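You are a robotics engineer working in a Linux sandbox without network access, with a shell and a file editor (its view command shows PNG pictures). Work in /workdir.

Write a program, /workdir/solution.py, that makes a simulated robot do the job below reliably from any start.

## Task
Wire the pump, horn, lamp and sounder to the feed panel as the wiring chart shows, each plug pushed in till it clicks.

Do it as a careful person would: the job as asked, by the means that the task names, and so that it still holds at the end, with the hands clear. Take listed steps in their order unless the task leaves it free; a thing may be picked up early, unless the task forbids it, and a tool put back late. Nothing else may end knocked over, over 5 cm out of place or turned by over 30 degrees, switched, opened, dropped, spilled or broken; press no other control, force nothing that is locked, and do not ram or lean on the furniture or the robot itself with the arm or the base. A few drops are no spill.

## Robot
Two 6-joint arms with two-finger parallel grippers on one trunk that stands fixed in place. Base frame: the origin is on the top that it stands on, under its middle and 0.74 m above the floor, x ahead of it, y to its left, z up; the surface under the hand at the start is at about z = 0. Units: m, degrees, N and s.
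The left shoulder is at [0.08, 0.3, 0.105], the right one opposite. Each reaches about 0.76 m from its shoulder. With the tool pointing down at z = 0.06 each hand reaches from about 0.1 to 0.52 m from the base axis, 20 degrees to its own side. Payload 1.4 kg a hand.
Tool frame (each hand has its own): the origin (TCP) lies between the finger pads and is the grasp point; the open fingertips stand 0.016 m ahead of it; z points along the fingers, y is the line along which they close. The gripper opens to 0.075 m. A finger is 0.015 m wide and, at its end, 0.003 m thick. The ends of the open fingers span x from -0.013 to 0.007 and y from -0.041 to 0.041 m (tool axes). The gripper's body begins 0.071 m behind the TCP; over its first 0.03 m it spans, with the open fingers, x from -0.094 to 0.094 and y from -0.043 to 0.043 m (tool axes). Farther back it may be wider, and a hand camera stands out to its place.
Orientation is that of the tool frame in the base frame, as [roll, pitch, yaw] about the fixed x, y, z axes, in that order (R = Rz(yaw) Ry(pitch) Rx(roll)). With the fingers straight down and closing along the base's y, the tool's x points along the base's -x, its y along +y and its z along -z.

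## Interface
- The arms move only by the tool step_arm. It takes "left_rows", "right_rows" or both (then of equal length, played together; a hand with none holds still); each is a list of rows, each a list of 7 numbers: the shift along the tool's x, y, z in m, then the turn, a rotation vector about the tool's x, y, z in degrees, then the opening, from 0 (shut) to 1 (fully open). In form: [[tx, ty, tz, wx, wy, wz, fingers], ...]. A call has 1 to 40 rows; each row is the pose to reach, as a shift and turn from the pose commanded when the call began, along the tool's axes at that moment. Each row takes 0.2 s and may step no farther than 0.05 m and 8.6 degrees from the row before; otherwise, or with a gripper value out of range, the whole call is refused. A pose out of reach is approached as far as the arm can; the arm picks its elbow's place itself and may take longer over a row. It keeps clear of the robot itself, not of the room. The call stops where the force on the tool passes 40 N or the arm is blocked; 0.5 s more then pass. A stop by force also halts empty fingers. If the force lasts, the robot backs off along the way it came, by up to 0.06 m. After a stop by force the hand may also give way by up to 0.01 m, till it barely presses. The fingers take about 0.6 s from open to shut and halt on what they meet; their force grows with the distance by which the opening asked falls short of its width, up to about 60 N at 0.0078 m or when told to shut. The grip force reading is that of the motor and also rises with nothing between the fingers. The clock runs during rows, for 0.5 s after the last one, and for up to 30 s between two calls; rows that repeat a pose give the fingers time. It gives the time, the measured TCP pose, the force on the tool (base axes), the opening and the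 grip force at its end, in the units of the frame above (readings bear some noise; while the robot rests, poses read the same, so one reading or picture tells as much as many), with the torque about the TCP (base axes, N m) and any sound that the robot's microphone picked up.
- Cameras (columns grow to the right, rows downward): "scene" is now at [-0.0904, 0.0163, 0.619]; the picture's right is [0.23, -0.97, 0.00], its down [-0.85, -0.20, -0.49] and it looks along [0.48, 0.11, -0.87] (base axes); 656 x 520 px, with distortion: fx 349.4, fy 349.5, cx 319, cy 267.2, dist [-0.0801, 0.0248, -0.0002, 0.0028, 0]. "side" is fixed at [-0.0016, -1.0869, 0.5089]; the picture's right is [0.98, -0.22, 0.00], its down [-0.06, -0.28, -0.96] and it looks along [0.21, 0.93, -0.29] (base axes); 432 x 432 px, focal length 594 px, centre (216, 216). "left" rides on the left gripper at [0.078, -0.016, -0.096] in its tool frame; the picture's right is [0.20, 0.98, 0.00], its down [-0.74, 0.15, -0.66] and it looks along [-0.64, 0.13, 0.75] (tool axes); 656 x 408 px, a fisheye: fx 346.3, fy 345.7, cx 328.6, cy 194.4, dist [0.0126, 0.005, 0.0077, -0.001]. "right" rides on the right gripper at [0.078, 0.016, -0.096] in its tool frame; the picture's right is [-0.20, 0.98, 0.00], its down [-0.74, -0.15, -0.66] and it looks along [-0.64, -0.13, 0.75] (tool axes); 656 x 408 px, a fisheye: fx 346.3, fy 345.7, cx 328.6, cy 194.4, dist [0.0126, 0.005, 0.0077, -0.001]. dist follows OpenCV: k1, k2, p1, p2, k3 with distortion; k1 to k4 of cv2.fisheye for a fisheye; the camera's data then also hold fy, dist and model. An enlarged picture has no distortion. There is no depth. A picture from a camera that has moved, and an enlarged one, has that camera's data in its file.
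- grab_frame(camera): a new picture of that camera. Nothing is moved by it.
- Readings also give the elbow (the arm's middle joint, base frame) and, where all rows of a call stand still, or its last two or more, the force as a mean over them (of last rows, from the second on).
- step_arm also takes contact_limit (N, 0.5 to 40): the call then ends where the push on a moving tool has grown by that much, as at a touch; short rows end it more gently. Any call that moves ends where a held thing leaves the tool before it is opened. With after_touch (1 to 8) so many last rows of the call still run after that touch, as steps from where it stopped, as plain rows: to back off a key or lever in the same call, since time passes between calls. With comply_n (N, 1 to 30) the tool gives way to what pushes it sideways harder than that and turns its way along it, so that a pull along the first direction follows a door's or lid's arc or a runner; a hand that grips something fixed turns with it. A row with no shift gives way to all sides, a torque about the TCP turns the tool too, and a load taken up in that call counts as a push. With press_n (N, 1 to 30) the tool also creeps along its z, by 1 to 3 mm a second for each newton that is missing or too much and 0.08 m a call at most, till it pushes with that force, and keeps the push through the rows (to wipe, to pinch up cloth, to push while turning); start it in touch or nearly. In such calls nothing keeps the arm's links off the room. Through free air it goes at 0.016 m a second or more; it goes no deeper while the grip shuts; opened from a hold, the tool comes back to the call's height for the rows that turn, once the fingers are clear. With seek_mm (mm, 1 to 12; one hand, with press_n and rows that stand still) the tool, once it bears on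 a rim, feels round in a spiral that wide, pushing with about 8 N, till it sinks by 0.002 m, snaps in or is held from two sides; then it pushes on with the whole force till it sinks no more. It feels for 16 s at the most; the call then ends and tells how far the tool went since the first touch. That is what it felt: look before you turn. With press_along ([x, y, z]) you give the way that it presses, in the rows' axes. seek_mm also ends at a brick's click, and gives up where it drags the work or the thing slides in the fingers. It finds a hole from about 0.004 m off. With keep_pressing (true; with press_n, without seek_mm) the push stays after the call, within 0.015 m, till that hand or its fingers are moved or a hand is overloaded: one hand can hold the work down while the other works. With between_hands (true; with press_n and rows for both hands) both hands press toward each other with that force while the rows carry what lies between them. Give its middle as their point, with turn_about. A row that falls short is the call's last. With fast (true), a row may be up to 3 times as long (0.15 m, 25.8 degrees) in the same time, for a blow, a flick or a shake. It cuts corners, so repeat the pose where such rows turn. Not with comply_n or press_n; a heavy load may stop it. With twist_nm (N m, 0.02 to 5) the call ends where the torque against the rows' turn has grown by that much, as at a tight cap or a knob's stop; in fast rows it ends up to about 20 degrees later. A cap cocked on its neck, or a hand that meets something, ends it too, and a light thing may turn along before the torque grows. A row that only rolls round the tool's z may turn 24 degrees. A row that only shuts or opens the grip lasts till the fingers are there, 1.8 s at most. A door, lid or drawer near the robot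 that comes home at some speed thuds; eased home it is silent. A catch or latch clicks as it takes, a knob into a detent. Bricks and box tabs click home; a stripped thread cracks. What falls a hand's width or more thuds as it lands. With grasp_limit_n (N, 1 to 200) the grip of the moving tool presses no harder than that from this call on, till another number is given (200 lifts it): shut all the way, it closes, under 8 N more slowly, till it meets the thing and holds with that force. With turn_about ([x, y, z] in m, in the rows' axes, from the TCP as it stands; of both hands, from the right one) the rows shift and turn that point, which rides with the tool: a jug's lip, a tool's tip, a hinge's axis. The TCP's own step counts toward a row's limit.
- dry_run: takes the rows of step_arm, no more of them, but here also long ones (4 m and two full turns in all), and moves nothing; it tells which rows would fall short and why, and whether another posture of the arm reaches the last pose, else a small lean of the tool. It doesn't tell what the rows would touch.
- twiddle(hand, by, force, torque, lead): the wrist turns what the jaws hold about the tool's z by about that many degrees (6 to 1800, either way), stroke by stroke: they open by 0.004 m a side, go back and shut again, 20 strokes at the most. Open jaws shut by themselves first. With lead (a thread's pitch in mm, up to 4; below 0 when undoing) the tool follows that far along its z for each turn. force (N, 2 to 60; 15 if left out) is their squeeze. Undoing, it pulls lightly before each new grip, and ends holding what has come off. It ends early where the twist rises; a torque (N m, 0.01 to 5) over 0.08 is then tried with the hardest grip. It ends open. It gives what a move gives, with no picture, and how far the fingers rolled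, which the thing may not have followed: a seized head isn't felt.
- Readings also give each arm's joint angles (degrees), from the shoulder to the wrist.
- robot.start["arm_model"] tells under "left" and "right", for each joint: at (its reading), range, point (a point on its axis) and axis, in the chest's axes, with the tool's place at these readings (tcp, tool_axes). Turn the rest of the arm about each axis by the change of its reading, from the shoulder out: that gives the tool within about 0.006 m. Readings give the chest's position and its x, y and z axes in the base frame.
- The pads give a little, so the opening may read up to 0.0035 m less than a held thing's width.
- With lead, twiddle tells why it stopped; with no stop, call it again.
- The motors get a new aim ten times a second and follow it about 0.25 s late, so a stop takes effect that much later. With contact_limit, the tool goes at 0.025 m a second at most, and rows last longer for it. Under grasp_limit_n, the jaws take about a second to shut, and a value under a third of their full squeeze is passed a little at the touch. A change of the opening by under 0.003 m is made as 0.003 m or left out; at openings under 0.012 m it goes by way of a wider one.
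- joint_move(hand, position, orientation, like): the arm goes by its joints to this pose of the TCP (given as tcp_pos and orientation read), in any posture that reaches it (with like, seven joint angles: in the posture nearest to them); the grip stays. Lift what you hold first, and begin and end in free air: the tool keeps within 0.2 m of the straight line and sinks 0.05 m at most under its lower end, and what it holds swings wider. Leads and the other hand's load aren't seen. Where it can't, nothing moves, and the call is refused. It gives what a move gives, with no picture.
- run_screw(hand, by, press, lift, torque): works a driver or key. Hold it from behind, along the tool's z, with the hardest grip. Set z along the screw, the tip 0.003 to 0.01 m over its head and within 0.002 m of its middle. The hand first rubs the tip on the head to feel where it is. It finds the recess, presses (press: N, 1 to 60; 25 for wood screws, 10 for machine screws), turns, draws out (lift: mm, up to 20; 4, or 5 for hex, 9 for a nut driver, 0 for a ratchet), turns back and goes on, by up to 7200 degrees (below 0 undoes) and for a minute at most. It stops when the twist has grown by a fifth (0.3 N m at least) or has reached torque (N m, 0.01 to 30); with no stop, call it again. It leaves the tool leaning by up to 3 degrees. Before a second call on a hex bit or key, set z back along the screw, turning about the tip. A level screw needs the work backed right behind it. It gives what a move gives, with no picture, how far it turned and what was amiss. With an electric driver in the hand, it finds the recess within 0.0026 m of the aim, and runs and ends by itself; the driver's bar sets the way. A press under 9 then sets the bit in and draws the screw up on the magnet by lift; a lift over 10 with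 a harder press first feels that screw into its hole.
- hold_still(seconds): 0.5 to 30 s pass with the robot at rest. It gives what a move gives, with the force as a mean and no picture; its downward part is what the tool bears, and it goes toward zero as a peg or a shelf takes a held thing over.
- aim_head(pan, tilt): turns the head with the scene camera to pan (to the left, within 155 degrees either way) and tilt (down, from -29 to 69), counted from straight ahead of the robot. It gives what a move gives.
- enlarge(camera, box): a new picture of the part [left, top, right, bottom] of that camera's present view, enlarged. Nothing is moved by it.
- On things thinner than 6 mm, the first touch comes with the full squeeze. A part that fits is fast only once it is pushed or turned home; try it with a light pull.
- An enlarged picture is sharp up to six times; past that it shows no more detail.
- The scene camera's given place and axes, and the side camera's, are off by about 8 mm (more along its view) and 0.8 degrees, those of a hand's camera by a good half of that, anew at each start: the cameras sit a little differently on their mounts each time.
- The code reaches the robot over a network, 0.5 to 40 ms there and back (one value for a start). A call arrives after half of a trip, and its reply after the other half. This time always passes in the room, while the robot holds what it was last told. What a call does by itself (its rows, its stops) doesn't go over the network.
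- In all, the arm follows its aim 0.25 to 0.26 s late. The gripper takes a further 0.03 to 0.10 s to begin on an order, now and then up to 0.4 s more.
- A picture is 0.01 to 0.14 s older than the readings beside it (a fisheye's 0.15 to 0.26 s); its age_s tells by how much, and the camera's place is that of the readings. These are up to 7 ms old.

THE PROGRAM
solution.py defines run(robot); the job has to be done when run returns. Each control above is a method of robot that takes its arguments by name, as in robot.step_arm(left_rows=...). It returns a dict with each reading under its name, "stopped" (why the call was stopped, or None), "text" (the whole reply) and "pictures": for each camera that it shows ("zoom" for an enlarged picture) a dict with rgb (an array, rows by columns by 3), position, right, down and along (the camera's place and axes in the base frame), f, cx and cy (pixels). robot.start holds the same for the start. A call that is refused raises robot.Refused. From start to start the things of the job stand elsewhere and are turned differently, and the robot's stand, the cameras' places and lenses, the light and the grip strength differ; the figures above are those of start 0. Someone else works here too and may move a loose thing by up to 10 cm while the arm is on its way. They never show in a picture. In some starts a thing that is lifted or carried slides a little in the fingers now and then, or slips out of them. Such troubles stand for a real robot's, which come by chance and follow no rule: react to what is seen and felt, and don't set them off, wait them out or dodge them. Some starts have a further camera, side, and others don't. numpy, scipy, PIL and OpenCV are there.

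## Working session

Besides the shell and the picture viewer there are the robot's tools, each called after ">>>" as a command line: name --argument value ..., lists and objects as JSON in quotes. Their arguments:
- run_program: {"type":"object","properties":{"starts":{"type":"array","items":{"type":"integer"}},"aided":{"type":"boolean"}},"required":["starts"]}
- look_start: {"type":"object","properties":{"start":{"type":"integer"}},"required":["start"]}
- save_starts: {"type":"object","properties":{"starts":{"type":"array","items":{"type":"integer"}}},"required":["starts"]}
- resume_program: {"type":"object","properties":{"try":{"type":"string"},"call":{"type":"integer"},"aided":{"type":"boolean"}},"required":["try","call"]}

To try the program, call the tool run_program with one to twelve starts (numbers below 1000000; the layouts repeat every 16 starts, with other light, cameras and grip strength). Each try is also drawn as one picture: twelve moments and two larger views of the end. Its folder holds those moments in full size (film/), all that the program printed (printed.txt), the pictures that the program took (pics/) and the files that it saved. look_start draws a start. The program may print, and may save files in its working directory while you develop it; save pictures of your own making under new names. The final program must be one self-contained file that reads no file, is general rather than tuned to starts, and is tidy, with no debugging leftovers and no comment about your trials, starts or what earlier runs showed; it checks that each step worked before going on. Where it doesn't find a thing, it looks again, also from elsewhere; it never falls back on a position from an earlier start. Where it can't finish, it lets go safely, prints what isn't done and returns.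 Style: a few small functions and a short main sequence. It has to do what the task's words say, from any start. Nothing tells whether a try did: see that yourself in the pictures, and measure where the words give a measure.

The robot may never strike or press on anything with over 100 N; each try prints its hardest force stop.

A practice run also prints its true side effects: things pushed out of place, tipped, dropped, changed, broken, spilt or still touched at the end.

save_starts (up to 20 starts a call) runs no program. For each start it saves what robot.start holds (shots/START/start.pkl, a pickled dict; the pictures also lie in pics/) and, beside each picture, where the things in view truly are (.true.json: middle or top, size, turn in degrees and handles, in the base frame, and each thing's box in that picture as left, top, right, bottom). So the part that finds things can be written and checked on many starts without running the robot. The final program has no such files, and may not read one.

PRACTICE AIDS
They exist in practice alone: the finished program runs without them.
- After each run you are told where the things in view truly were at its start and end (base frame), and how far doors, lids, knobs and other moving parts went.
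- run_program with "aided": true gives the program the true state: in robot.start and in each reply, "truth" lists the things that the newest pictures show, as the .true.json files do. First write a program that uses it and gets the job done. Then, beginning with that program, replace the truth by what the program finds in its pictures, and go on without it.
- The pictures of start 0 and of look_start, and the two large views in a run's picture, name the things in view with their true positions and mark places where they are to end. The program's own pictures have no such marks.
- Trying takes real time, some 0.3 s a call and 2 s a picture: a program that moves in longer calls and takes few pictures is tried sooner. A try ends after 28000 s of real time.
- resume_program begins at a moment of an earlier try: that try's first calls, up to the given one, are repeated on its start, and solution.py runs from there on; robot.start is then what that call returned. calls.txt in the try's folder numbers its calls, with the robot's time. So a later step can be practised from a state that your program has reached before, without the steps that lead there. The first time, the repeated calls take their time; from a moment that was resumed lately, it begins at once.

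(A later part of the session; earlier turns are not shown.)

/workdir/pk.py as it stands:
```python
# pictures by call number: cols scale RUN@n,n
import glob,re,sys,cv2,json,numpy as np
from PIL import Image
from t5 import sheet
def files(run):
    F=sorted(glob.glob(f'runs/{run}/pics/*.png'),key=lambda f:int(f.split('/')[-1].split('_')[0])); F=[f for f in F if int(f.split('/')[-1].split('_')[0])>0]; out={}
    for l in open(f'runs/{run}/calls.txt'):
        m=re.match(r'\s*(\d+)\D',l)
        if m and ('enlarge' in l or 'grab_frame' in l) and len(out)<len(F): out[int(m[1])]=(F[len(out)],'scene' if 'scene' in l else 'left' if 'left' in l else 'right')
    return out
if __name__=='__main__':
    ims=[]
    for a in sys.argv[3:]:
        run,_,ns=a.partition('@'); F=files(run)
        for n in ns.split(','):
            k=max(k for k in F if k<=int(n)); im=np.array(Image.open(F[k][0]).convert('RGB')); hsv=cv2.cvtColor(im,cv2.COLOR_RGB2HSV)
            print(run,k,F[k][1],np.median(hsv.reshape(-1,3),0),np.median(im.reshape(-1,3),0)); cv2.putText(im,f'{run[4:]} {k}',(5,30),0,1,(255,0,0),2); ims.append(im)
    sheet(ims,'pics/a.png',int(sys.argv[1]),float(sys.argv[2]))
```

```bash
cd /workdir; cat src/0_head.py src/7_*.py src/8_main.py
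```

```text
"""Wire the devices to the feed panel as the wiring chart shows.

The head camera reads the chart and surveys the bench. One plug at a time is then picked up and pushed
into its socket, both under the hand's own camera, since the arms' readings alone are too coarse.
Lengths are in metres; angles are in degrees, except joint angles, which are in radians.
"""
import itertools
from collections import Counter
from contextlib import suppress
from dataclasses import dataclass, replace
from functools import cache

import cv2
import numpy as np
from scipy.optimize import least_squares, linear_sum_assignment
from scipy.spatial.transform import Rotation

AHEAD, LEFT, UP = np.eye(3)
RANDOM = np.random.default_rng(0)

# Sizes of the parts. A plug is placed by the rear end of its body.
BODY_RADIUS, BODY_LENGTH, PIN_LENGTH = 0.0074, 0.030, 0.009
FACE_RADIUS, SHOULDERS = 0.0059, (0.002, 0.0284)
RELIEF_RADII, RELIEF_LENGTH = (0.00445, 0.003), 0.011
CABLE_RADIUS, LEAD_REACH = 0.0022, 0.38
RING_RADIUS, HOLE_RADIUS, SOCKET_HEIGHT = 0.00975, 0.0034, 0.035
BLOCK_TOP, FEED_TOP, FEED_PITCH = 0.055, 0.075, 0.048

# A seated plug that stands out by SLIGHT_GAP is pushed again; one that stands out by MOST_GAP is not home.
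SLIGHT_GAP, MOST_GAP = 0.0007, 0.002

# Each colour as (log red/green, log blue/green), measured against the bench's wood.
COLOURS = {"orange": (0.43, -0.68), "grey": (-0.15, 0.21), "brown": (0.28, -0.14), "purple": (0.36, 0.97)}

# The arm. TIP is the corner of the fingertips that comes lowest when the tool is tilted.
TIP = np.array([0.007, 0.0, 0.016])
FULL_GAP = 0.075
STIFFNESS = np.array([400, 400, 400, 10.5, 10.5, 10.5])
PARKED = np.radians([-100, 15, 70, 60, 90, 0])
READY = np.radians([0, -40, 115, 70, 90, 0])
RAISED = np.radians([0, -45, 120, 35, 90, 0])

# The grip for plugging in: tilted so that the fingers clear the blocks, near the rear end of the body.
TILT, LEAST_TILT, GRIP_ALONG, GRIP_DEPTH = 35, 28, 0.0055, 0.0045
OPEN_GAP, CABLE_GAP, GRIPPED_GAP, HOVER = 0.026, 0.018, 0.0135, 0.1

# Steps are chosen by their cost; no ordinary step costs this much.
LAST_RESORT = 100


class Trouble(Exception):
    """A step did not work out."""


def unit(vector):
    return vector / np.linalg.norm(vector, axis=-1, keepdims=True)


def length(vector):
    return np.linalg.norm(vector, axis=-1)


def turn(axis, degrees):
    return cv2.Rodrigues(np.radians(degrees) * axis)[0]


def bearing(vector):
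    return np.degrees(np.arctan2(vector[1], vector[0]))


def tool_axes(heading, tilt=TILT, roll=0):
    """The tool pointing down and `tilt` toward `heading`, then rolled about that heading."""
    return turn(UP, heading) @ turn(AHEAD, roll) @ turn(LEFT, 180 - tilt)


# ---------------------------------------------------------------- handling the leads

def hover(grasp, target):
    """Bring the open hand over something that the head camera saw. Gives it in the arm's coordinates."""
    arm = grasp.arm
    target = replace(target, rear=target.rear + arm.offset)
    arm.opening, arm.skew = grasp.gap / FULL_GAP, np.eye(3)
    arm.swing(READY)
    arm.go(*grasp.above(target, HOVER))
    return target


def sight(arm, expected, finder, window):
    """Find with the hand's camera what is expected within `window` of a place."""
    view = arm.look(expected.middle, window + 0.03)
    found = [thing for thing in finder(view, colour_masks(view), expected.colour, expected.rear[2])
             if length(np.cross(thing.rear - expected.rear, unit(expected.rear - view.eye))) < window]
    if not found:
        raise Trouble(f"the {expected.colour} lead is not where it was seen")
    return view, found


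def measure_plug(view, guess, deep, least=0.27):
    ray, across = unit(guess.middle - view.eye), unit(np.cross(UP, guess.aim))
    shifts = np.array([deep * ray, 0.003 * across, 0.003 * np.cross(ray, across)])
    plug = fit_plug(view, guess, shifts, np.array([0.1 * across, 0.06 * UP]))
    if plug.score < least:
        raise Trouble(f"the {guess.colour} plug cannot be made out")
    return plug


def in_hand(arm, plug):
    return replace(plug, rear=(plug.rear - arm.tip) @ arm.true_axes, aim=plug.aim @ arm.true_axes)


def in_room(arm, held):
    return replace(held, rear=arm.tip + arm.true_axes @ held.rear, aim=arm.true_axes @ held.aim)


def check_grip(arm, gap, colour):
    if abs(arm.gap - gap) > 0.0022:
        raise Trouble(f"the fingers do not hold the {colour} lead as they should")


def grip(arm, gap, colour):
    arm.set_gap(0)
    try:
        check_grip(arm, gap, colour)
    except Trouble:
        arm.set_gap(OPEN_GAP)
        raise


def take_hold(grasp, plug):
    """Come down on a plug in steps, looking at it anew each time, and grip it. Gives its pose in the hand."""
    arm, expected = grasp.arm, hover(grasp, plug)
    view, found = sight(arm, expected, find_plugs, 0.05)
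    found = [other for other in found if other.aim @ expected.aim > 0.8]
    if not found:
        raise Trouble(f"the {plug.colour} plug has turned")
    plug = measure_plug(view, found[0], 0.012, 0.33)
    arm.go(*grasp.above(plug, 0.04))
    plug = measure_plug(arm.look(plug.middle, 0.035), plug, 0.006)
    arm.settle(grasp.above(plug, 0.018)[0])
    plug = measure_plug(arm.look(plug.middle, 0.03), plug, 0.004)
    arm.settle(grasp.pose(plug)[0] + 0.007 * UP)
    arm.lower(0.01)
    plug = measure_plug(arm.look(plug.middle, 0.03), plug, 0.004)
    if length(arm.tip - grasp.pose(plug)[0]) > 0.007:
        raise Trouble(f"the fingers did not get round the {plug.colour} plug")
    held = in_hand(arm, plug)
    grip(arm, GRIPPED_GAP, plug.colour)
    return replace(held, rear=held.rear * (1, 0, 1), aim=unit(held.aim * (1, 0, 1)))


def lift(arm, height):
    arm.shift(height * unit(0.6 * UP - arm.axes[:, 2]), 0.012)


def lay_down(grasp, laid):
    """Lay what the hand holds at a place in the head camera's coordinates, and let go."""
    arm = grasp.arm
    tip, axes = grasp.pose(laid)
    arm.go(tip + arm.offset + 0.035 * UP, axes, 0.015)
    arm.shift(-0.012 * UP, 0.008)
    arm.lower(0.04)
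    arm.set_gap(grasp.gap)


def move_plug(grasp, plug, laid):
    """Lay a plug where it can be gripped better."""
    take_hold(grasp, plug)
    lift(grasp.arm, 0.05)
    lay_down(grasp, laid)


def pull_cable(grasp, stretch, laid):
    """Draw a plug that cannot be gripped or seen into the open by its cable."""
    arm, expected = grasp.arm, hover(grasp, stretch)
    for height, window in ((0.05, 0.035), (0.035, 0.02), (0.032, 0.015)):
        found = [other for other in sight(arm, expected, find_cable, window)[1] if abs(other.aim @ expected.aim) > 0.8]
        nearest = min(found, key=lambda other: length(other.rear - expected.rear), default=expected)
        expected = replace(expected, rear=nearest.rear + nearest.aim * ((expected.rear - nearest.rear) @ nearest.aim))
        arm.go(*grasp.above(expected, height))
    arm.settle(expected.rear + 0.023 * UP)
    arm.lower(0.045)
    grip(arm, 2 * CABLE_RADIUS - 0.0015, stretch.colour)
    arm.shift(0.015 * UP, 0.008)
    lay_down(grasp, laid)


def measure_held(arm, held, ring):
    """The plug's pose in the hand, in which it may have slid. It shows best against the bare bench."""
    poses = [(ring + (-0.1, aside, 0.03), tool_axes(0, 12)) for aside in sorted(np.arange(-5, 6) * 0.04, key=abs)]
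    arm.go(*next(filter(arm.reaches, poses), poses[0]), pace=0.02)
    check_grip(arm, GRIPPED_GAP, held.colour)
    guess, across = in_room(arm, held), arm.true_axes[:, 1]
    upward = np.cross(guess.aim, across)
    shifts = np.array([0.004 * guess.aim, 0.0007 * across, 0.002 * upward])
    plug = fit_plug(arm.look(guess.middle, 0.028), guess, shifts, np.array([0.015 * across, 0.08 * upward]))
    held = in_hand(arm, plug)
    along, tilt = -held.rear @ held.aim, np.degrees(np.arcsin(held.aim[2]))
    if plug.score < 0.2 or not -0.003 < along < 0.013 or not 21 < tilt < 47:
        raise Trouble(f"the {held.colour} plug has slid in the fingers")
    return held


def sight_ring(arm, held, ring, roll):
    """Find a socket's ring from above it, where the plug does not hide it."""
    for aside in np.sign(arm.pivots[0, 1]) * np.array([0.02, -0.025]):
        with suppress(Trouble):
            arm.go(*pose_before(arm, held, ring + aside * LEFT, roll, 0.015, 0.05), pace=0.02)
            arm.skew = find_skew(arm.look(ring, 0.15)) @ arm.skew
            view = arm.look(ring, 0.045)
            for found in sorted(find_rings(view, ring, (0.045, 0.04)), key=lambda found: length(found - ring)):
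                return measure_ring(view, found, 0.002, 0.008, 0.25)
    raise Trouble("the socket's ring is not in view")


def measure_ring(view, guess, across, deep, least):
    ring, seen = fit_ring(view, guess, across, deep)
    if seen < least:
        raise Trouble("the socket's ring cannot be made out")
    return ring


def creep(arm, held, ring, backs):
    """Move the pin along the socket's axis in steps, steering back onto that axis with each."""
    for back in backs:
        arm.shift((ring - back * AHEAD - in_room(arm, held).point) * (1, 0.7, 0.7))


def line_up(arm, held, ring):
    """Bring the pin into the mouth of the hole, looking at the ring anew on the way. Gives the ring's place."""
    roll = find_roll(arm, held, ring, 0.004)
    if roll is None:
        raise Trouble(f"the {held.colour} plug cannot be brought to its socket as it is held")
    ring = sight_ring(arm, held, ring, roll)
    arm.go(*pose_before(arm, held, ring, roll, 0.026), pace=0.015)
    for backs, across in (((0.024, 0.021), 0.003), ((0.018, 0.015), 0.0015)):
        creep(arm, held, ring, backs)
        ring = measure_ring(arm.look(ring, 0.024), ring, across, 0.0015, 0.1)
    creep(arm, held, ring, (0.011, 0.007, 0.004, 0.001, -0.002))
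    return ring


def push_home(arm, held, ring, steps):
    """Push a plug whose pin is in the hole ever harder, at last rocking it. Tells whether it clicked.

    The wrist is soft, so each joint is commanded ahead by what the push will bend it back.
    """
    pin, axes, aim = arm.true_axes @ held.point, arm.axes, arm.joints
    arm.heard, clicks = "", 0
    with suppress(Trouble):
        for step in range(steps):
            rock = turn(turn(AHEAD, 60 * step) @ UP, 0.35 * min(step, 18) if step > 5 else 0)
            depth = (arm.tip + pin - ring) @ AHEAD + 0.0007
            straight = arm.solve(ring + depth * AHEAD - rock @ pin, rock @ axes)
            clicks += "snap" in arm.heard
            if straight is None or clicks > 1:
                break
            leaning = straight + arm.forward(straight)[2][:3].T @ (min(3 + 3 * step, 16) * AHEAD) / STIFFNESS
            arm.play([arm.forward(aim + share * (leaning - aim)) for share in (0, 0.5, 1, 1)])
            aim = leaning
        arm.play([arm.forward(aim + share * (arm.joints - aim)) for share in np.linspace(0, 1, 9)])
    return "snap" in arm.heard


def plug_in(grasp, plug, socket):
    """Take a plug from the bench and seat it in its socket."""
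    arm, ring = grasp.arm, socket.place + grasp.arm.offset
    held = take_hold(grasp, plug)
    lift(arm, 0.05)
    for _ in range(3):
        held = measure_held(arm, held, ring)
        ring = line_up(arm, held, ring)
        if push_home(arm, held, ring, 24):
            socket.seated = True
            arm.set_gap(OPEN_GAP)
            return
        arm.shift(-0.025 * AHEAD, 0.008)
    raise Trouble(f"the {plug.colour} plug did not click into {socket.name}")


def press_in(grasp, plug):
    """Push a seated plug fully home."""
    arm, held = grasp.arm, take_hold(grasp, plug)
    push_home(arm, held, in_room(arm, held).point, 5)
    arm.set_gap(OPEN_GAP)


def withdraw(grasp, source):
    """Put back what the hand may still hold, and park the arm."""
    arm = grasp.arm
    if arm.opening == 0 and arm.gap > 0.002:
        with suppress(Trouble):
            lift(arm, max(0.075 - arm.tip[2], 0))
            lay_down(grasp, source)
    for height in (0.11, 0.15, 0.19):
        with suppress(Trouble):
            arm.set_gap(grasp.gap)
        with suppress(Trouble):
            lift(arm, max(height - arm.tip[2], 0.01))
        with suppress(Trouble):
            arm.go(*arm.forward(READY)[:2])
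            break
    arm.swing(PARKED)


# ---------------------------------------------------------------- the job

def get_ready(robot, head, arms):
    """Calibrate both arms and read the job. Gives the sockets."""
    for arm in arms:
        arm.shift(0.01 * UP - 0.04 * AHEAD)
        calibrate_camera(arm)
        arm.swing(READY)
        arm.swing(PARKED)
    sockets = read_job_from_somewhere(head)
    for arm in arms:
        arm.swing(READY)
        calibrate_reach(arm, sockets)
        arm.swing(READY)
        arm.swing(PARKED)
    for socket in sockets:
        socket.tilts = find_tilts(arms, socket)
    return sockets


def carry_out(step, failures):
    action, grasp, *targets = step
    try:
        action(grasp, *targets)
    except (Trouble, grasp.arm.robot.Refused) as trouble:
        print(f"Starting afresh: {trouble}.")
        failures.append(targets[0])
    withdraw(grasp, targets[0])


def wire_up(head, arms, sockets):
    """Survey the bench and take one step, again and again, until a survey shows every plug fully seated."""
    tries, failures, idle = Counter(), [], 0
    for _ in range(60):
        bench = Bench(head, arms, sockets, failures)
        if all(socket.seated for socket in sockets):
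            gaps = np.array([measure_gap(head, socket) for socket in sockets])
            for socket, gap in zip(sockets, gaps - np.median(gaps)):
                socket.gap = gap
            step = choose_pressing(bench, tries)
            if not step:
                return
        else:
            step = choose_step(bench, arms, tries)
        idle = 0 if step else idle + 1
        if step:
            carry_out(step, failures)
        elif idle < 4:
            failures.clear()
        else:
            raise Trouble("no loose plug can be reached")


def run(robot):
    head, arms, sockets = Head(robot), [Arm(robot, "left"), Arm(robot, "right")], []
    try:
        sockets = get_ready(robot, head, arms)
        wire_up(head, arms, sockets)
    except (Trouble, robot.Refused) as trouble:
        print(f"Giving up: {trouble}.")
    missing = [f"the {socket.colour} plug in {socket.name}" for socket in sockets
               if not socket.seated or socket.gap > MOST_GAP]
    if sockets and not missing:
        print("All plugs are seated.")
    else:
        print("Not done:", ", ".join(missing) or "the whole job")
```

```bash
cd /workdir; cat src/6_plan.py
```

```text
# ---------------------------------------------------------------- planning

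class Bench:
    """One survey: the loose plugs, the cables and the fixed obstacles."""

    def __init__(self, head, arms, sockets, failures):
        self.sockets, self.failures, self.views, self.cables = sockets, failures, [], {}
        self.middle = np.mean([socket.place for socket in sockets if socket.feed], 0)
        for y in self.middle[1] + np.array([0.26, -0.26]):
            self.add(head.look((0.03, y - 0.31, 0), (self.middle[0] + 0.04, y + 0.31, 0.06)))
        self.leads = [(view, {colour: cv2.morphologyEx(masks[colour], cv2.MORPH_OPEN, np.ones((2, 2)))
                              for colour in COLOURS}) for view, masks in self.views]
        for socket in sockets:
            socket.seated = socket.seated and self.shows_plug(socket)
        self.boxes = obstacles(sockets, self.middle)
        self.plugs = {colour: self.loose_plugs(colour, 0.55) for colour in COLOURS}
        missing = [colour for colour in COLOURS if len(self.plugs[colour]) < len(self.empty_sockets(colour))]
        if missing:
            self.look_again(arms)
            self.plugs.update({colour: self.loose_plugs(colour, 0.4) for colour in missing})

    def add(self, view):
        self.views.append((view, colour_masks(view)))

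    def look_again(self, arms):
        """Look for the missing plugs with the hands' cameras, to both sides of each arm."""
        for arm in arms:
            arm.skew = np.eye(3)
            arm.swing(READY)
            for roll in (-90, 90):
                arm.swing(READY + np.radians([0, 0, 0, 0, 0, roll]))
                view = arm.look((arm.tip - 0.1 * arm.axes[:, 0]) * (1, 1, 0), 0.18)
                view.eye -= arm.offset
                with suppress(Trouble):
                    self.add(view)
            arm.swing(READY)
            arm.swing(PARKED)

    def shows_plug(self, socket):
        body = grid(socket.place - AHEAD * BODY_LENGTH / 2, AHEAD, LEFT, (0.01, 0.005), 0.001)
        return max(view.sample(masks[socket.colour], body).mean() for view, masks in self.views) > 0.2

    def empty_sockets(self, colour):
        return [socket for socket in self.sockets if socket.colour == colour and not socket.seated]

    def anchors(self, colour):
        return [socket.place for socket in self.sockets if socket.colour == colour and socket.seated]

    def failures_at(self, thing):
        return sum(other.colour == thing.colour and length(other.rear - thing.rear) < 0.015 for other in self.failures)

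    def loose_plugs(self, colour, least):
        """A lead's loose plugs. One on which two tries have failed is left out, so that its cable is pulled."""
        found = []
        for view, masks in self.views if self.empty_sockets(colour) else ():
            for plug in find_plugs(view, masks, colour, BODY_RADIUS):
                raised = view.at_height(view.pixels(plug.middle), SOCKET_HEIGHT) + AHEAD * BODY_LENGTH / 2
                if any(length(raised - socket.place) < (0.06 if socket.colour == colour else 0.012)
                       for socket in self.sockets if socket.seated):
                    continue
                if plug.middle[0] > self.middle[0] + 0.015:
                    on_top = view.at_height(view.pixels(plug.rear), BLOCK_TOP + BODY_RADIUS)
                    plug = replace(plug, rear=on_top, score=plug.score - 0.25)
                on_bench = 0 < plug.middle[0] < self.middle[0] + 0.03 and abs(plug.middle - self.middle)[1] < 0.52
                if on_bench and plug.score > least:
                    found.append(plug)
        plugs = []
        for plug in sorted(found, key=lambda plug: -plug.score):
            if self.failures_at(plug) < 2 and all(length(plug.middle - other.middle) > 0.04 for other in plugs):
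                plugs.append(plug)
        return plugs[:len(self.empty_sockets(colour))]

    def pairs(self, colour):
        """Each empty socket of a lead with the loose plug meant for it, or with None where that is hidden."""
        sockets = self.empty_sockets(colour)
        orders = itertools.permutations(self.plugs[colour] + [None] * (len(sockets) - len(self.plugs[colour])))
        return min((list(zip(sockets, order)) for order in orders),
                   key=lambda pairs: sum(length(plug.middle - socket.place) ** 2 for socket, plug in pairs if plug))

    def clutter(self, points, colour, others=COLOURS):
        """The share of these points on which a lead of another colour lies."""
        covered = [view.sample(solid[other], points)
                   for view, solid in self.leads for other in others if other != colour]
        return np.max(covered, 0).mean() if covered else 0

    def crosses(self, start, end, colour, ends):
        """Whether another lead with so many of its ends plugged in lies across the way between two points."""
        leads, way = [other for other in COLOURS if len(self.anchors(other)) == ends], unit(end - start)
        strip = grid((start + end) / 2, way, np.cross(UP, way), (length(end - start) / 2 + 0.01, 0.01), 0.001)
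        return self.clutter(strip, colour, leads) * strip[..., 0].size > 30

    def runs_under_loop(self, start, end, colour):
        """Whether a lead that is plugged in at both ends covers this lead between two of its points."""
        line = np.linspace(start, end, 50)[None]
        shown = max(view.sample(np.maximum(masks[colour], masks["black"]), line).mean() for view, masks in self.views)
        return (1 - shown) * length(end - start) > 0.002 and self.crosses(start, end, colour, 2)

    def cable(self, colour):
        """The stretches of a cable that lie on the bench. Bright edges of black parts look like grey ones."""
        if colour not in self.cables:
            self.cables[colour] = [
                stretch for view, masks in self.views[:2] for stretch in find_cable(view, masks, colour, CABLE_RADIUS)
                if view.sample(masks["black"] * (1 - masks[colour]), around(stretch.rear, 0.012)).mean() < 0.25]
        return self.cables[colour]

    def follow_cable(self, colour, start):
        """The stretches of a cable in their order, from the one nearest to `start` on."""
        stretches, course = self.cable(colour), []
        while stretches and (not course or min(length(stretch.rear - start) for stretch in stretches) < 0.09):
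            course.append(min(stretches, key=lambda stretch: length(stretch.rear - start)))
            start = course[-1].rear
            stretches = [stretch for stretch in stretches if length(stretch.rear - start) > 0.014]
        return course

    def clearance(self, points):
        """The least distance from these points to an obstacle; negative inside one."""
        beyond = np.maximum(self.boxes[:, None, 0] - points, points - self.boxes[:, None, 1])
        return (length(np.maximum(beyond, 0)) + np.minimum(beyond.max(2), 0)).min()


class LooseEnd:
    """The end of a lead that is meant for a socket: its plug and its cable from there on.

    Without a plug, the cable is followed from the lead's other end as far as it can be seen.
    """

    def __init__(self, bench, socket, plug):
        self.socket, self.plug, colour = socket, plug, socket.colour
        if plug:
            self.stretches = bench.follow_cable(colour, plug.rear)
        else:
            other_ends = bench.anchors(colour) + [other.rear for other in bench.plugs[colour]] + [bench.middle]
            self.stretches = bench.follow_cable(colour, other_ends[0])[::-1]
        course = [stretch.rear for stretch in self.stretches]
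        self.course = np.array([plug.middle if plug else (course or [socket.place])[0] + 0.001 * UP] + course)
        self.along = np.r_[0, np.cumsum(length(np.diff(self.course, axis=0)))]
        way_back = (self.course[0] - socket.place)[1] * np.sign((self.course[0] - self.course[-1])[1])
        lifted = np.flatnonzero(self.along[:-1] < np.clip(way_back, 0.08, 0.3))
        self.snagged = max((self.along[index + 1] for index in lifted
                            if bench.runs_under_loop(*self.course[index:index + 2], colour)), default=0)

    def drawn(self, index, laid):
        """How far the plug is drawn along, and where to, if a point of the course is taken to `laid`."""
        pivot = np.searchsorted(self.along, self.along[index] - 0.06)
        course = np.r_[self.course[:pivot + 1], [laid]]
        along = np.r_[self.along[:pivot + 1], self.along[pivot] + length(laid - self.course[pivot])]
        by = along[-1] - self.along[index]
        return by, np.array([np.interp(by, along, values) for values in course.T])


def obstacles(sockets, middle):
    """Boxes, as two corners each, round the panel, the chart, the devices, the seated plugs and the robot."""
    boxes = [middle + np.array([(0, -0.105, -0.1), (0.065, 0.105, FEED_TOP - SOCKET_HEIGHT)]),
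             middle + np.array([(0.11, -0.28, -0.1), (0.25, 0.28, 0.27)]),
             [(-0.05, -0.05, -0.1), (0.045, 0.05, 0.7)]]
    boxes += [[(0.0, y - 0.045, -0.1), (0.105, y + 0.045, 0.14)] for y in (-0.3, 0.3)]
    for socket in sockets:
        if not socket.feed:
            boxes.append(socket.place + np.array([(0, -0.025, -0.1), (0.022, 0.025, BLOCK_TOP - SOCKET_HEIGHT)]))
            boxes.append(socket.place + np.array([(0.025, -0.042, -0.1), (0.1, 0.042, 0.085)]))
        if socket.seated:
            boxes.append(socket.place + np.array([(-0.065, -0.009, -0.1), (0, 0.009, 0.007)]))
    return np.array(boxes)


def hand_points(arm):
    """Points on the outside of the hand with its fingers ready to grip, from TIP in the tool's axes."""
    half = OPEN_GAP / 2
    rungs = [[(back, half + thick, z), (front, half + thick, z)] for back, front, thick, z in (
        (0.007, -0.004, 0.003, 0.016), (0.007, -0.027, 0.008, -0.01), (0.007, -0.045, 0.014, -0.029),
        (0.007, -0.09, 0.022, -0.055), (0.03, -0.094, 0.033, -0.07), (0.04, -0.094, 0.033, -0.11),
        (0.04, -0.04, 0.03, -0.2))]
    side = np.concatenate([np.linspace(*np.linspace(low, high, 4, axis=1), 6).reshape(-1, 3)
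                           for low, high in zip(rungs, rungs[1:])])
    return np.r_[side - TIP, side * (1, -1, 1) - TIP, arm.eye + corners([-0.014] * 3, [0.014] * 3)]


@dataclass
class Grasp:
    """How a hand takes a plug: how far along it, and how the tool is swivelled, tilted and rolled against it."""
    arm: Arm
    along: float
    swivel: float
    tilt: float
    roll: float
    gap: float = OPEN_GAP

    def pose(self, plug):
        heading = bearing(plug.aim) + self.swivel
        depth = min(GRIP_DEPTH, BODY_RADIUS - 0.009 * np.sin(np.radians(abs(self.roll))))
        tip = plug.rear + self.along * plug.aim - depth * turn(UP, heading) @ turn(AHEAD, self.roll) @ UP
        return tip, tool_axes(heading, self.tilt, self.roll)

    def above(self, plug, height):
        """The pose from which the hand looks at the plug and comes down on it."""
        tip, axes = self.pose(plug)
        return tip + height * unit(0.6 * UP - axes[:, 2]), axes

    def cost(self, plug, bench):
        """How awkward this grasp is; infinite where it is out of reach or the hand would not fit."""
        arm, (tip, axes) = self.arm, self.pose(plug)
        hand, high = hand_points(arm) @ axes.T, self.above(plug, HOVER)[0]
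        room = bench.clearance(tip + hand)
        if room < 0.001 or bench.clearance(high + hand) < 0.01 or length(tip + axes @ arm.eye - arm.pivots[1]) < 0.085:
            return np.inf
        if any(arm.solve(place + arm.offset, axes, 6) is None for place in (tip, high)):
            return np.inf
        forward = unit(np.cross(axes[:, 1], UP))
        under = grid(tip + 0.003 * forward, forward, np.cross(UP, forward), (0.009, self.gap / 2 + 0.004), 0.002)
        eyes = np.linspace(tip, high, 5)[:3] + axes @ arm.eye
        hidden = bench.clearance(np.linspace(plug.rear, eyes, 25)[3:].reshape(-1, 3)) < 0.003
        return (15 * bench.clutter(under + 0.003 * UP, plug.colour) + 200 * max(0.012 - room, 0) + 5 * hidden
                + abs(self.roll) / 15 + abs((self.swivel + 90) % 180 - 90) / 15 + abs(self.tilt - 30) / 100
                + 4 * max(length(tip - arm.pivots[0]) - 0.4, 0) + 1.5 * bench.failures_at(plug))

    def is_clear(self, plug):
        """Whether the arm keeps off the robot's own body, with some room to spare."""
        plug = replace(plug, rear=plug.rear + self.arm.offset)
        tip, axes = self.pose(plug)
        inward = unit((self.arm.pivots[0] - tip) * (1, 1, 0))
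        return self.arm.reaches(self.above(plug, HOVER), (tip, axes), (tip + 0.01 * inward, axes))


def pose_before(arm, held, ring, roll, back, up=0.0):
    """The hand's pose that points a held plug at a socket, its pin this far before it and above it."""
    axes = tool_axes(0, TILT, roll)
    axes = Rotation.align_vectors([AHEAD], [axes @ held.aim])[0].as_matrix() @ axes
    return ring - back * AHEAD + up * UP - axes @ held.point, arm.skew.T @ axes


def find_roll(arm, held, ring, spare):
    """The least roll of the tool with which an arm can push a held plug into a socket, or None."""
    most = 50 if abs(ring[1] - arm.pivots[0, 1]) < 0.12 else 10
    for roll in sorted(range(-most, most + 1, 10), key=abs):
        places = ((0.015, 0.05), (0.026 + spare, 0), (-0.012 - spare, 0))
        if arm.reaches(*(pose_before(arm, held, ring, roll, back, up) for back, up in places)):
            return roll
    return None


def find_tilts(arms, socket):
    """For each arm that can serve a socket, the tilt at which it should grip the plug."""
    tilts = {}
    for arm in arms:
        ring = socket.place + arm.offset
        tilt = TILT if length(ring - arm.pivots[0]) > 0.29 else LEAST_TILT
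        holds = [Plug("", (GRIP_DEPTH * UP - GRIP_ALONG * AHEAD) @ axes, AHEAD @ axes)
                 for axes in (tool_axes(0, angle) for angle in {tilt, LEAST_TILT})]
        if all(find_roll(arm, held, ring, 0.008) is not None for held in holds):
            tilts[arm] = tilt
    return tilts


def cheapest(grasps, plug, bench):
    for cost, grasp in sorted(((grasp.cost(plug, bench), grasp) for grasp in grasps), key=lambda pair: pair[0]):
        if cost < np.inf and grasp.is_clear(plug):
            return cost, grasp
    return np.inf, None


def plugging_grasps(socket, swivels=(0, 10, -10, 20, -20), rolls=(0, 8, -8)):
    return [Grasp(arm, GRIP_ALONG, swivel, tilt, roll) for arm, tilt in socket.tilts.items()
            for swivel in swivels for roll in rolls]


def moving_grasps(arms):
    return [Grasp(arm, along, 0, tilt, roll) for arm in arms for along in (0.011, 0.018, 0.004)
            for tilt in (10, 25, 40) for roll in (0, 12, -12, 22, -22)]


def cable_grasps(arms):
    return [Grasp(arm, 0, swivel, tilt, 0, CABLE_GAP) for arm in arms for swivel in (0, 180) for tilt in (10, 30)]


def free_place(plug, grasp, socket, bench):
    """A clear place near the plug where this grasp can lay it and from where it can be plugged in."""
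    options = [(x, y, swing) for x in np.arange(0.16, bench.middle[0] - 0.07, 0.02)
               for y in plug.rear[1] + np.arange(-0.24, 0.25, 0.03) for swing in range(-140, 141, 20)]
    direct = plugging_grasps(socket, (0,), (0,))
    options.sort(key=lambda option: length(option[:2] - plug.rear[:2]) + abs(option[2]) / 700)
    for x, y, swing in options:
        laid = replace(plug, rear=np.array([x, y, BODY_RADIUS]), aim=turn(UP, bearing(plug.aim) + swing) @ AHEAD)
        sprung = replace(laid, aim=turn(UP, -swing / 3) @ laid.aim)
        if (length(laid.rear - plug.rear) > 0.03 and abs(y - bench.middle[1]) < 0.38
                and all(length(laid.rear - anchor) < LEAD_REACH for anchor in bench.anchors(plug.colour))
                and bench.clutter(around(laid.middle, 0.028), plug.colour) < 0.01
                and grasp.cost(laid, bench) < np.inf
                and all(cheapest(direct, pose, bench)[0] < 0.8 for pose in (laid, sprung)) and grasp.is_clear(laid)):
            return laid
    return None


def plan_plugging(bench, arms, end):
    cost, grasp = cheapest(plugging_grasps(end.socket), end.plug, bench)
    return cost, plug_in, grasp, end.plug, end.socket


def plan_moving(bench, arms, end):
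    cost, grasp = cheapest(moving_grasps(arms), end.plug, bench)
    laid = free_place(end.plug, grasp, end.socket, bench) if cost < np.inf else None
    return cost if laid else np.inf, move_plug, grasp, end.plug, laid


def pull_cost(bench, end, index, laid):
    """How risky it is, and how little is gained, to take a point of a cable's course to `laid`."""
    colour, taken, trail = end.socket.colour, end.course[index], end.along[index]
    by, trailing = end.drawn(index, laid)
    if by < 0.035 or (laid - taken) @ (taken - end.course[0]) < 0:
        return np.inf
    if abs(laid[1] - bench.middle[1]) > 0.34 or not 0.12 < laid[0] < bench.middle[0] - 0.09:
        return np.inf
    if any(1.08 * length(taken - anchor) < max(length(laid - anchor), 0.16) for anchor in bench.anchors(colour)):
        return np.inf
    pushed = sum(max(length(taken - other.rear) - length(laid - other.rear), 0) for other in bench.plugs[colour])
    crossed = sum(cost * bench.crosses(taken, laid, colour, ends) for ends, cost in enumerate((0.6, 3, 15)))
    room = bench.clearance(np.array([trailing, end.course[0] + laid - taken]))
    return (crossed + 40 * pushed + 12 * max(end.snagged - by, 0) + 2 * (trail < end.snagged)
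            + 30 * max(0.08 - room, 0) + 3 * trail + 3 * length(laid - taken))


def plan_pulling(bench, arms, end):
    """Take the cable of an awkward, snagged or hidden plug, and draw that plug into the open."""
    plans = []
    for index, stretch in enumerate(end.stretches, 1):
        if 0.045 < end.along[index] < 0.3:
            grasps = [(grasp.cost(stretch, bench) + 1 - stretch.score, grasp) for grasp in cable_grasps(arms)]
            for reach, heading in itertools.product((0.08, 0.14, 0.2), range(0, 360, 30)):
                laid = replace(stretch, rear=stretch.rear + reach * turn(UP, heading) @ AHEAD)
                effort = pull_cost(bench, end, index, laid.rear)
                plans += [(cost + effort, grasp, stretch, laid) for cost, grasp in grasps if cost + effort < np.inf]
    for cost, grasp, stretch, laid in sorted(plans, key=lambda plan: plan[0]):
        if grasp.cost(laid, bench) < 2 and grasp.is_clear(stretch) and grasp.is_clear(laid):
            return cost, pull_cable, grasp, stretch, laid
    return (np.inf,)


def delay(bench, socket):
    """How long a socket can wait. Leads near the sockets go first, since seated plugs would cover them.

    The device's end comes before the feed's, and wide loops are closed last, as they lie taut across the other leads.
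    """
    distance = min((bench.middle[0] - plug.middle[0] for plug in bench.plugs[socket.colour]), default=0.3)
    closing = [3 + 10 * length(anchor - socket.place) for anchor in bench.anchors(socket.colour)]
    return 60 * min(distance, 0.12) + 20 * distance + max(closing, default=6 * socket.feed)


def choose_step(bench, arms, tries):
    """The best next step: plug in, or first move a plug or pull its cable. What was tried before counts less."""
    options = []
    for socket, plug in itertools.chain(*map(bench.pairs, COLOURS)):
        end, efforts = LooseEnd(bench, socket, plug), {plan_pulling: 3}
        if plug:
            snag = 6 + 12 * end.snagged if end.snagged else 0
            efforts.update({plan_plugging: snag, plan_moving: snag + 1.5})
            options.append((LAST_RESORT, plan_pulling, LooseEnd(bench, socket, None)))
        options += [(delay(bench, socket) + effort + tries[socket, planner] / 2, planner, end)
                    for planner, effort in efforts.items()]
    best = (np.inf,)
    for extra, planner, end in sorted(options, key=lambda option: option[0]):
        if extra < best[0]:
            cost, *step = planner(bench, arms, end)
            if cost + extra < best[0]:
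                best = cost + extra, (end.socket, planner), *step
    if best[0] == np.inf:
        return None
    tries[best[1]] += 1
    return best[2:]


def choose_pressing(bench, tries):
    """The step that pushes a plug home again where a tug on its lead has drawn it out a little."""
    for socket in bench.sockets:
        if socket.gap > (MOST_GAP if tries[socket] else SLIGHT_GAP) and tries[socket] < 3:
            tries[socket] += 1
            plug = Plug(socket.colour, socket.place - (BODY_LENGTH + socket.gap) * AHEAD, AHEAD)
            grasp = cheapest(plugging_grasps(socket, (0,), range(-40, 41, 10)), plug, bench)[1]
            if grasp:
                return press_in, grasp, plug
    return None
```

```bash
cd /workdir; ls runs | tail -30; for d in runs/032*136* runs/032*138*; do echo $d; ls $d | head; cat $d/printed.txt | head -60; wc -l $d/calls.txt; done; cat t37.py; cat rq.py
```

```text
030_start106
030_start107
030_start108
030_start109
030_start110
030_start111
031_start112
031_start113
031_start114
031_start115
031_start116
031_start117
031_start118
031_start119
031_start120
031_start121
031_start122
031_start123
032_start124
032_start125
032_start126
032_start127
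032_start136
032_start137
032_start138
032_start139
032_start140
032_start141
032_start142
032_start143
runs/032_start136
calls.txt
film
film.png
pics
printed.txt
solution.py
Starting afresh: the fingers do not hold the brown lead as they should.
Starting afresh: the purple lead is not where it was seen.
Starting afresh: the purple lead is not where it was seen.
Starting afresh: the purple lead is not where it was seen.
Starting afresh: the purple lead is not where it was seen.
Starting afresh: the purple plug cannot be made out.
Giving up: no loose plug can be reached.
Not done: the brown plug in the device of row 3, the purple plug in the device of row 4
2605 runs/032_start136/calls.txt
runs/032_start138
calls.txt
film
film.png
pics
printed.txt
solution.py
Starting afresh: the socket's ring is not in view.
Starting afresh: the socket's ring cannot be made out.
Starting afresh: the fingers do not hold the brown lead as they should.
Starting afresh: the fingers do not hold the brown lead as they should.
Starting afresh: the socket's ring cannot be made out.
All plugs are seated.
1402 runs/032_start138/calls.txt
from rq import *
run=sys.argv[1]; ims=[]
for n in map(int,sys.argv[2].split(',')):
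    b,arms,k=requick(run,n); print(k,b.middle.round(3),[pl(p) for P in b.plugs.values() for p in P])
    G=grid(np.array([b.middle[0]-.06,b.middle[1],0.]),-LEFT,-AHEAD,(.44,.24),.0014)
    L,R=b.views[0][0],b.views[1][0]; im=L.sample(L.rgb,G); h=im.shape[1]//2; im[:,h:]=R.sample(R.rgb,G)[:,h:]
    def px(p): return np.stack([(G[0,0,1]-p[...,1])/.0014,(G[0,0,0]-p[...,0])/.0014],-1).astype(np.int32)
    for s,p in itertools.chain(*map(b.pairs,COLOURS)):
        e=LooseEnd(b,s,p); cv2.polylines(im,[px(e.course)],False,(0,255,255),1); cv2.circle(im,tuple(px(e.course[0])),5,(0,255,255),2)
        print('  ',s.colour,'delay %.1f snag %.3f'%(delay(b,s),e.snagged))
        for P in (plan_plugging,plan_moving,plan_pulling)[0 if p else 2:]:
            r=P(b,arms,e); print('     ',P.__name__,'%.1f'%r[0],desc(r[1:]) if r[0]<np.inf else '')
            if r[0]<np.inf and P is not plan_plugging: cv2.arrowedLine(im,tuple(px(r[3].rear)),tuple(px(r[4].rear)),(255,0,0) if P is plan_pulling else (0,255,0),2)
    cv2.putText(im,str(k),(5,22),0,.7,(255,0,0),2); ims.append(im)
while len(ims)%3: ims.append(ims[0]*0)
cv2.imwrite('pics/a.png',np.vstack([np.hstack(ims[i:i+3]) for i in range(0,len(ims),3)])[...,::-1])
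# rebuild a Bench from the pictures of a plain run:  RUN@call
from rb import *
import json
from PIL import Image
from pk import files
def pic(f):
    d=json.load(open(f[:-4]+'.json')); d['rgb']=np.array(Image.open(f).convert('RGB')); return d
def is_head(d): return d['position'][2]>.55 and d['position'][0]<0
def requick(run,n,seated=None,hands=True):
    F=files(run); K=sorted(F); P={k:pic(F[k][0]) for k in K if k<=n+16}
    g=[int(l.split()[0]) for l in open(f'runs/{run}/calls.txt') if 'grab_frame' in l][-1]
    class H:
        def __init__(s,ks): s.ks=list(ks)
        def look(s,*a): return View(P[s.ks.pop(0)])
    S=read_job(H([k for k in K if k>g]))
    r=FakeRobot(int(run.split('start')[1])%16); arms=[Arm(r,k) for k in ('left','right')]
    for s in S: s.tilts=find_tilts(arms,s); s.seated=True
    pair=max(k for k in P if k<=n and k+1 in P and is_head(P[k]) and is_head(P[k+1]) and k-1 not in P)
    def again(self,arms):
        for k in P:
            if hands and pair+1<k<pair+17 and not is_head(P[k]): self.add(View(P[k]))
    Bench.look_again=again
    return Bench(H([pair,pair+1]),arms,S,[]),arms,pair
def surveys(run):
    F=files(run); P={k:json.load(open(F[k][0][:-4]+'.json')) for k in F}
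    return [k for k in P if k+1 in P and is_head(P[k]) and is_head(P[k+1]) and k-1 not in P and k+2 not in P]
if __name__=='__main__':
    ims=[]
    for a in sys.argv[1:]:
        run,_,n=a.partition('@')
        for n in map(int,n.split(',')) if n else surveys(run):
            b,arms,k=requick(run,n); t=time.time()
            print(run,k,len(b.views),''.join(s.colour[0] if s.seated else '-' for s in b.sockets),[pl(p) for P in b.plugs.values() for p in P],end=' ')
            print(desc(prog.choose_step(b,arms,Counter())),'%.0fs'%(time.time()-t),flush=True)
            ims+=[v.rgb for v,m in b.views[:2]]
    sheet(ims,'pics/a.png',4,0.6)
```

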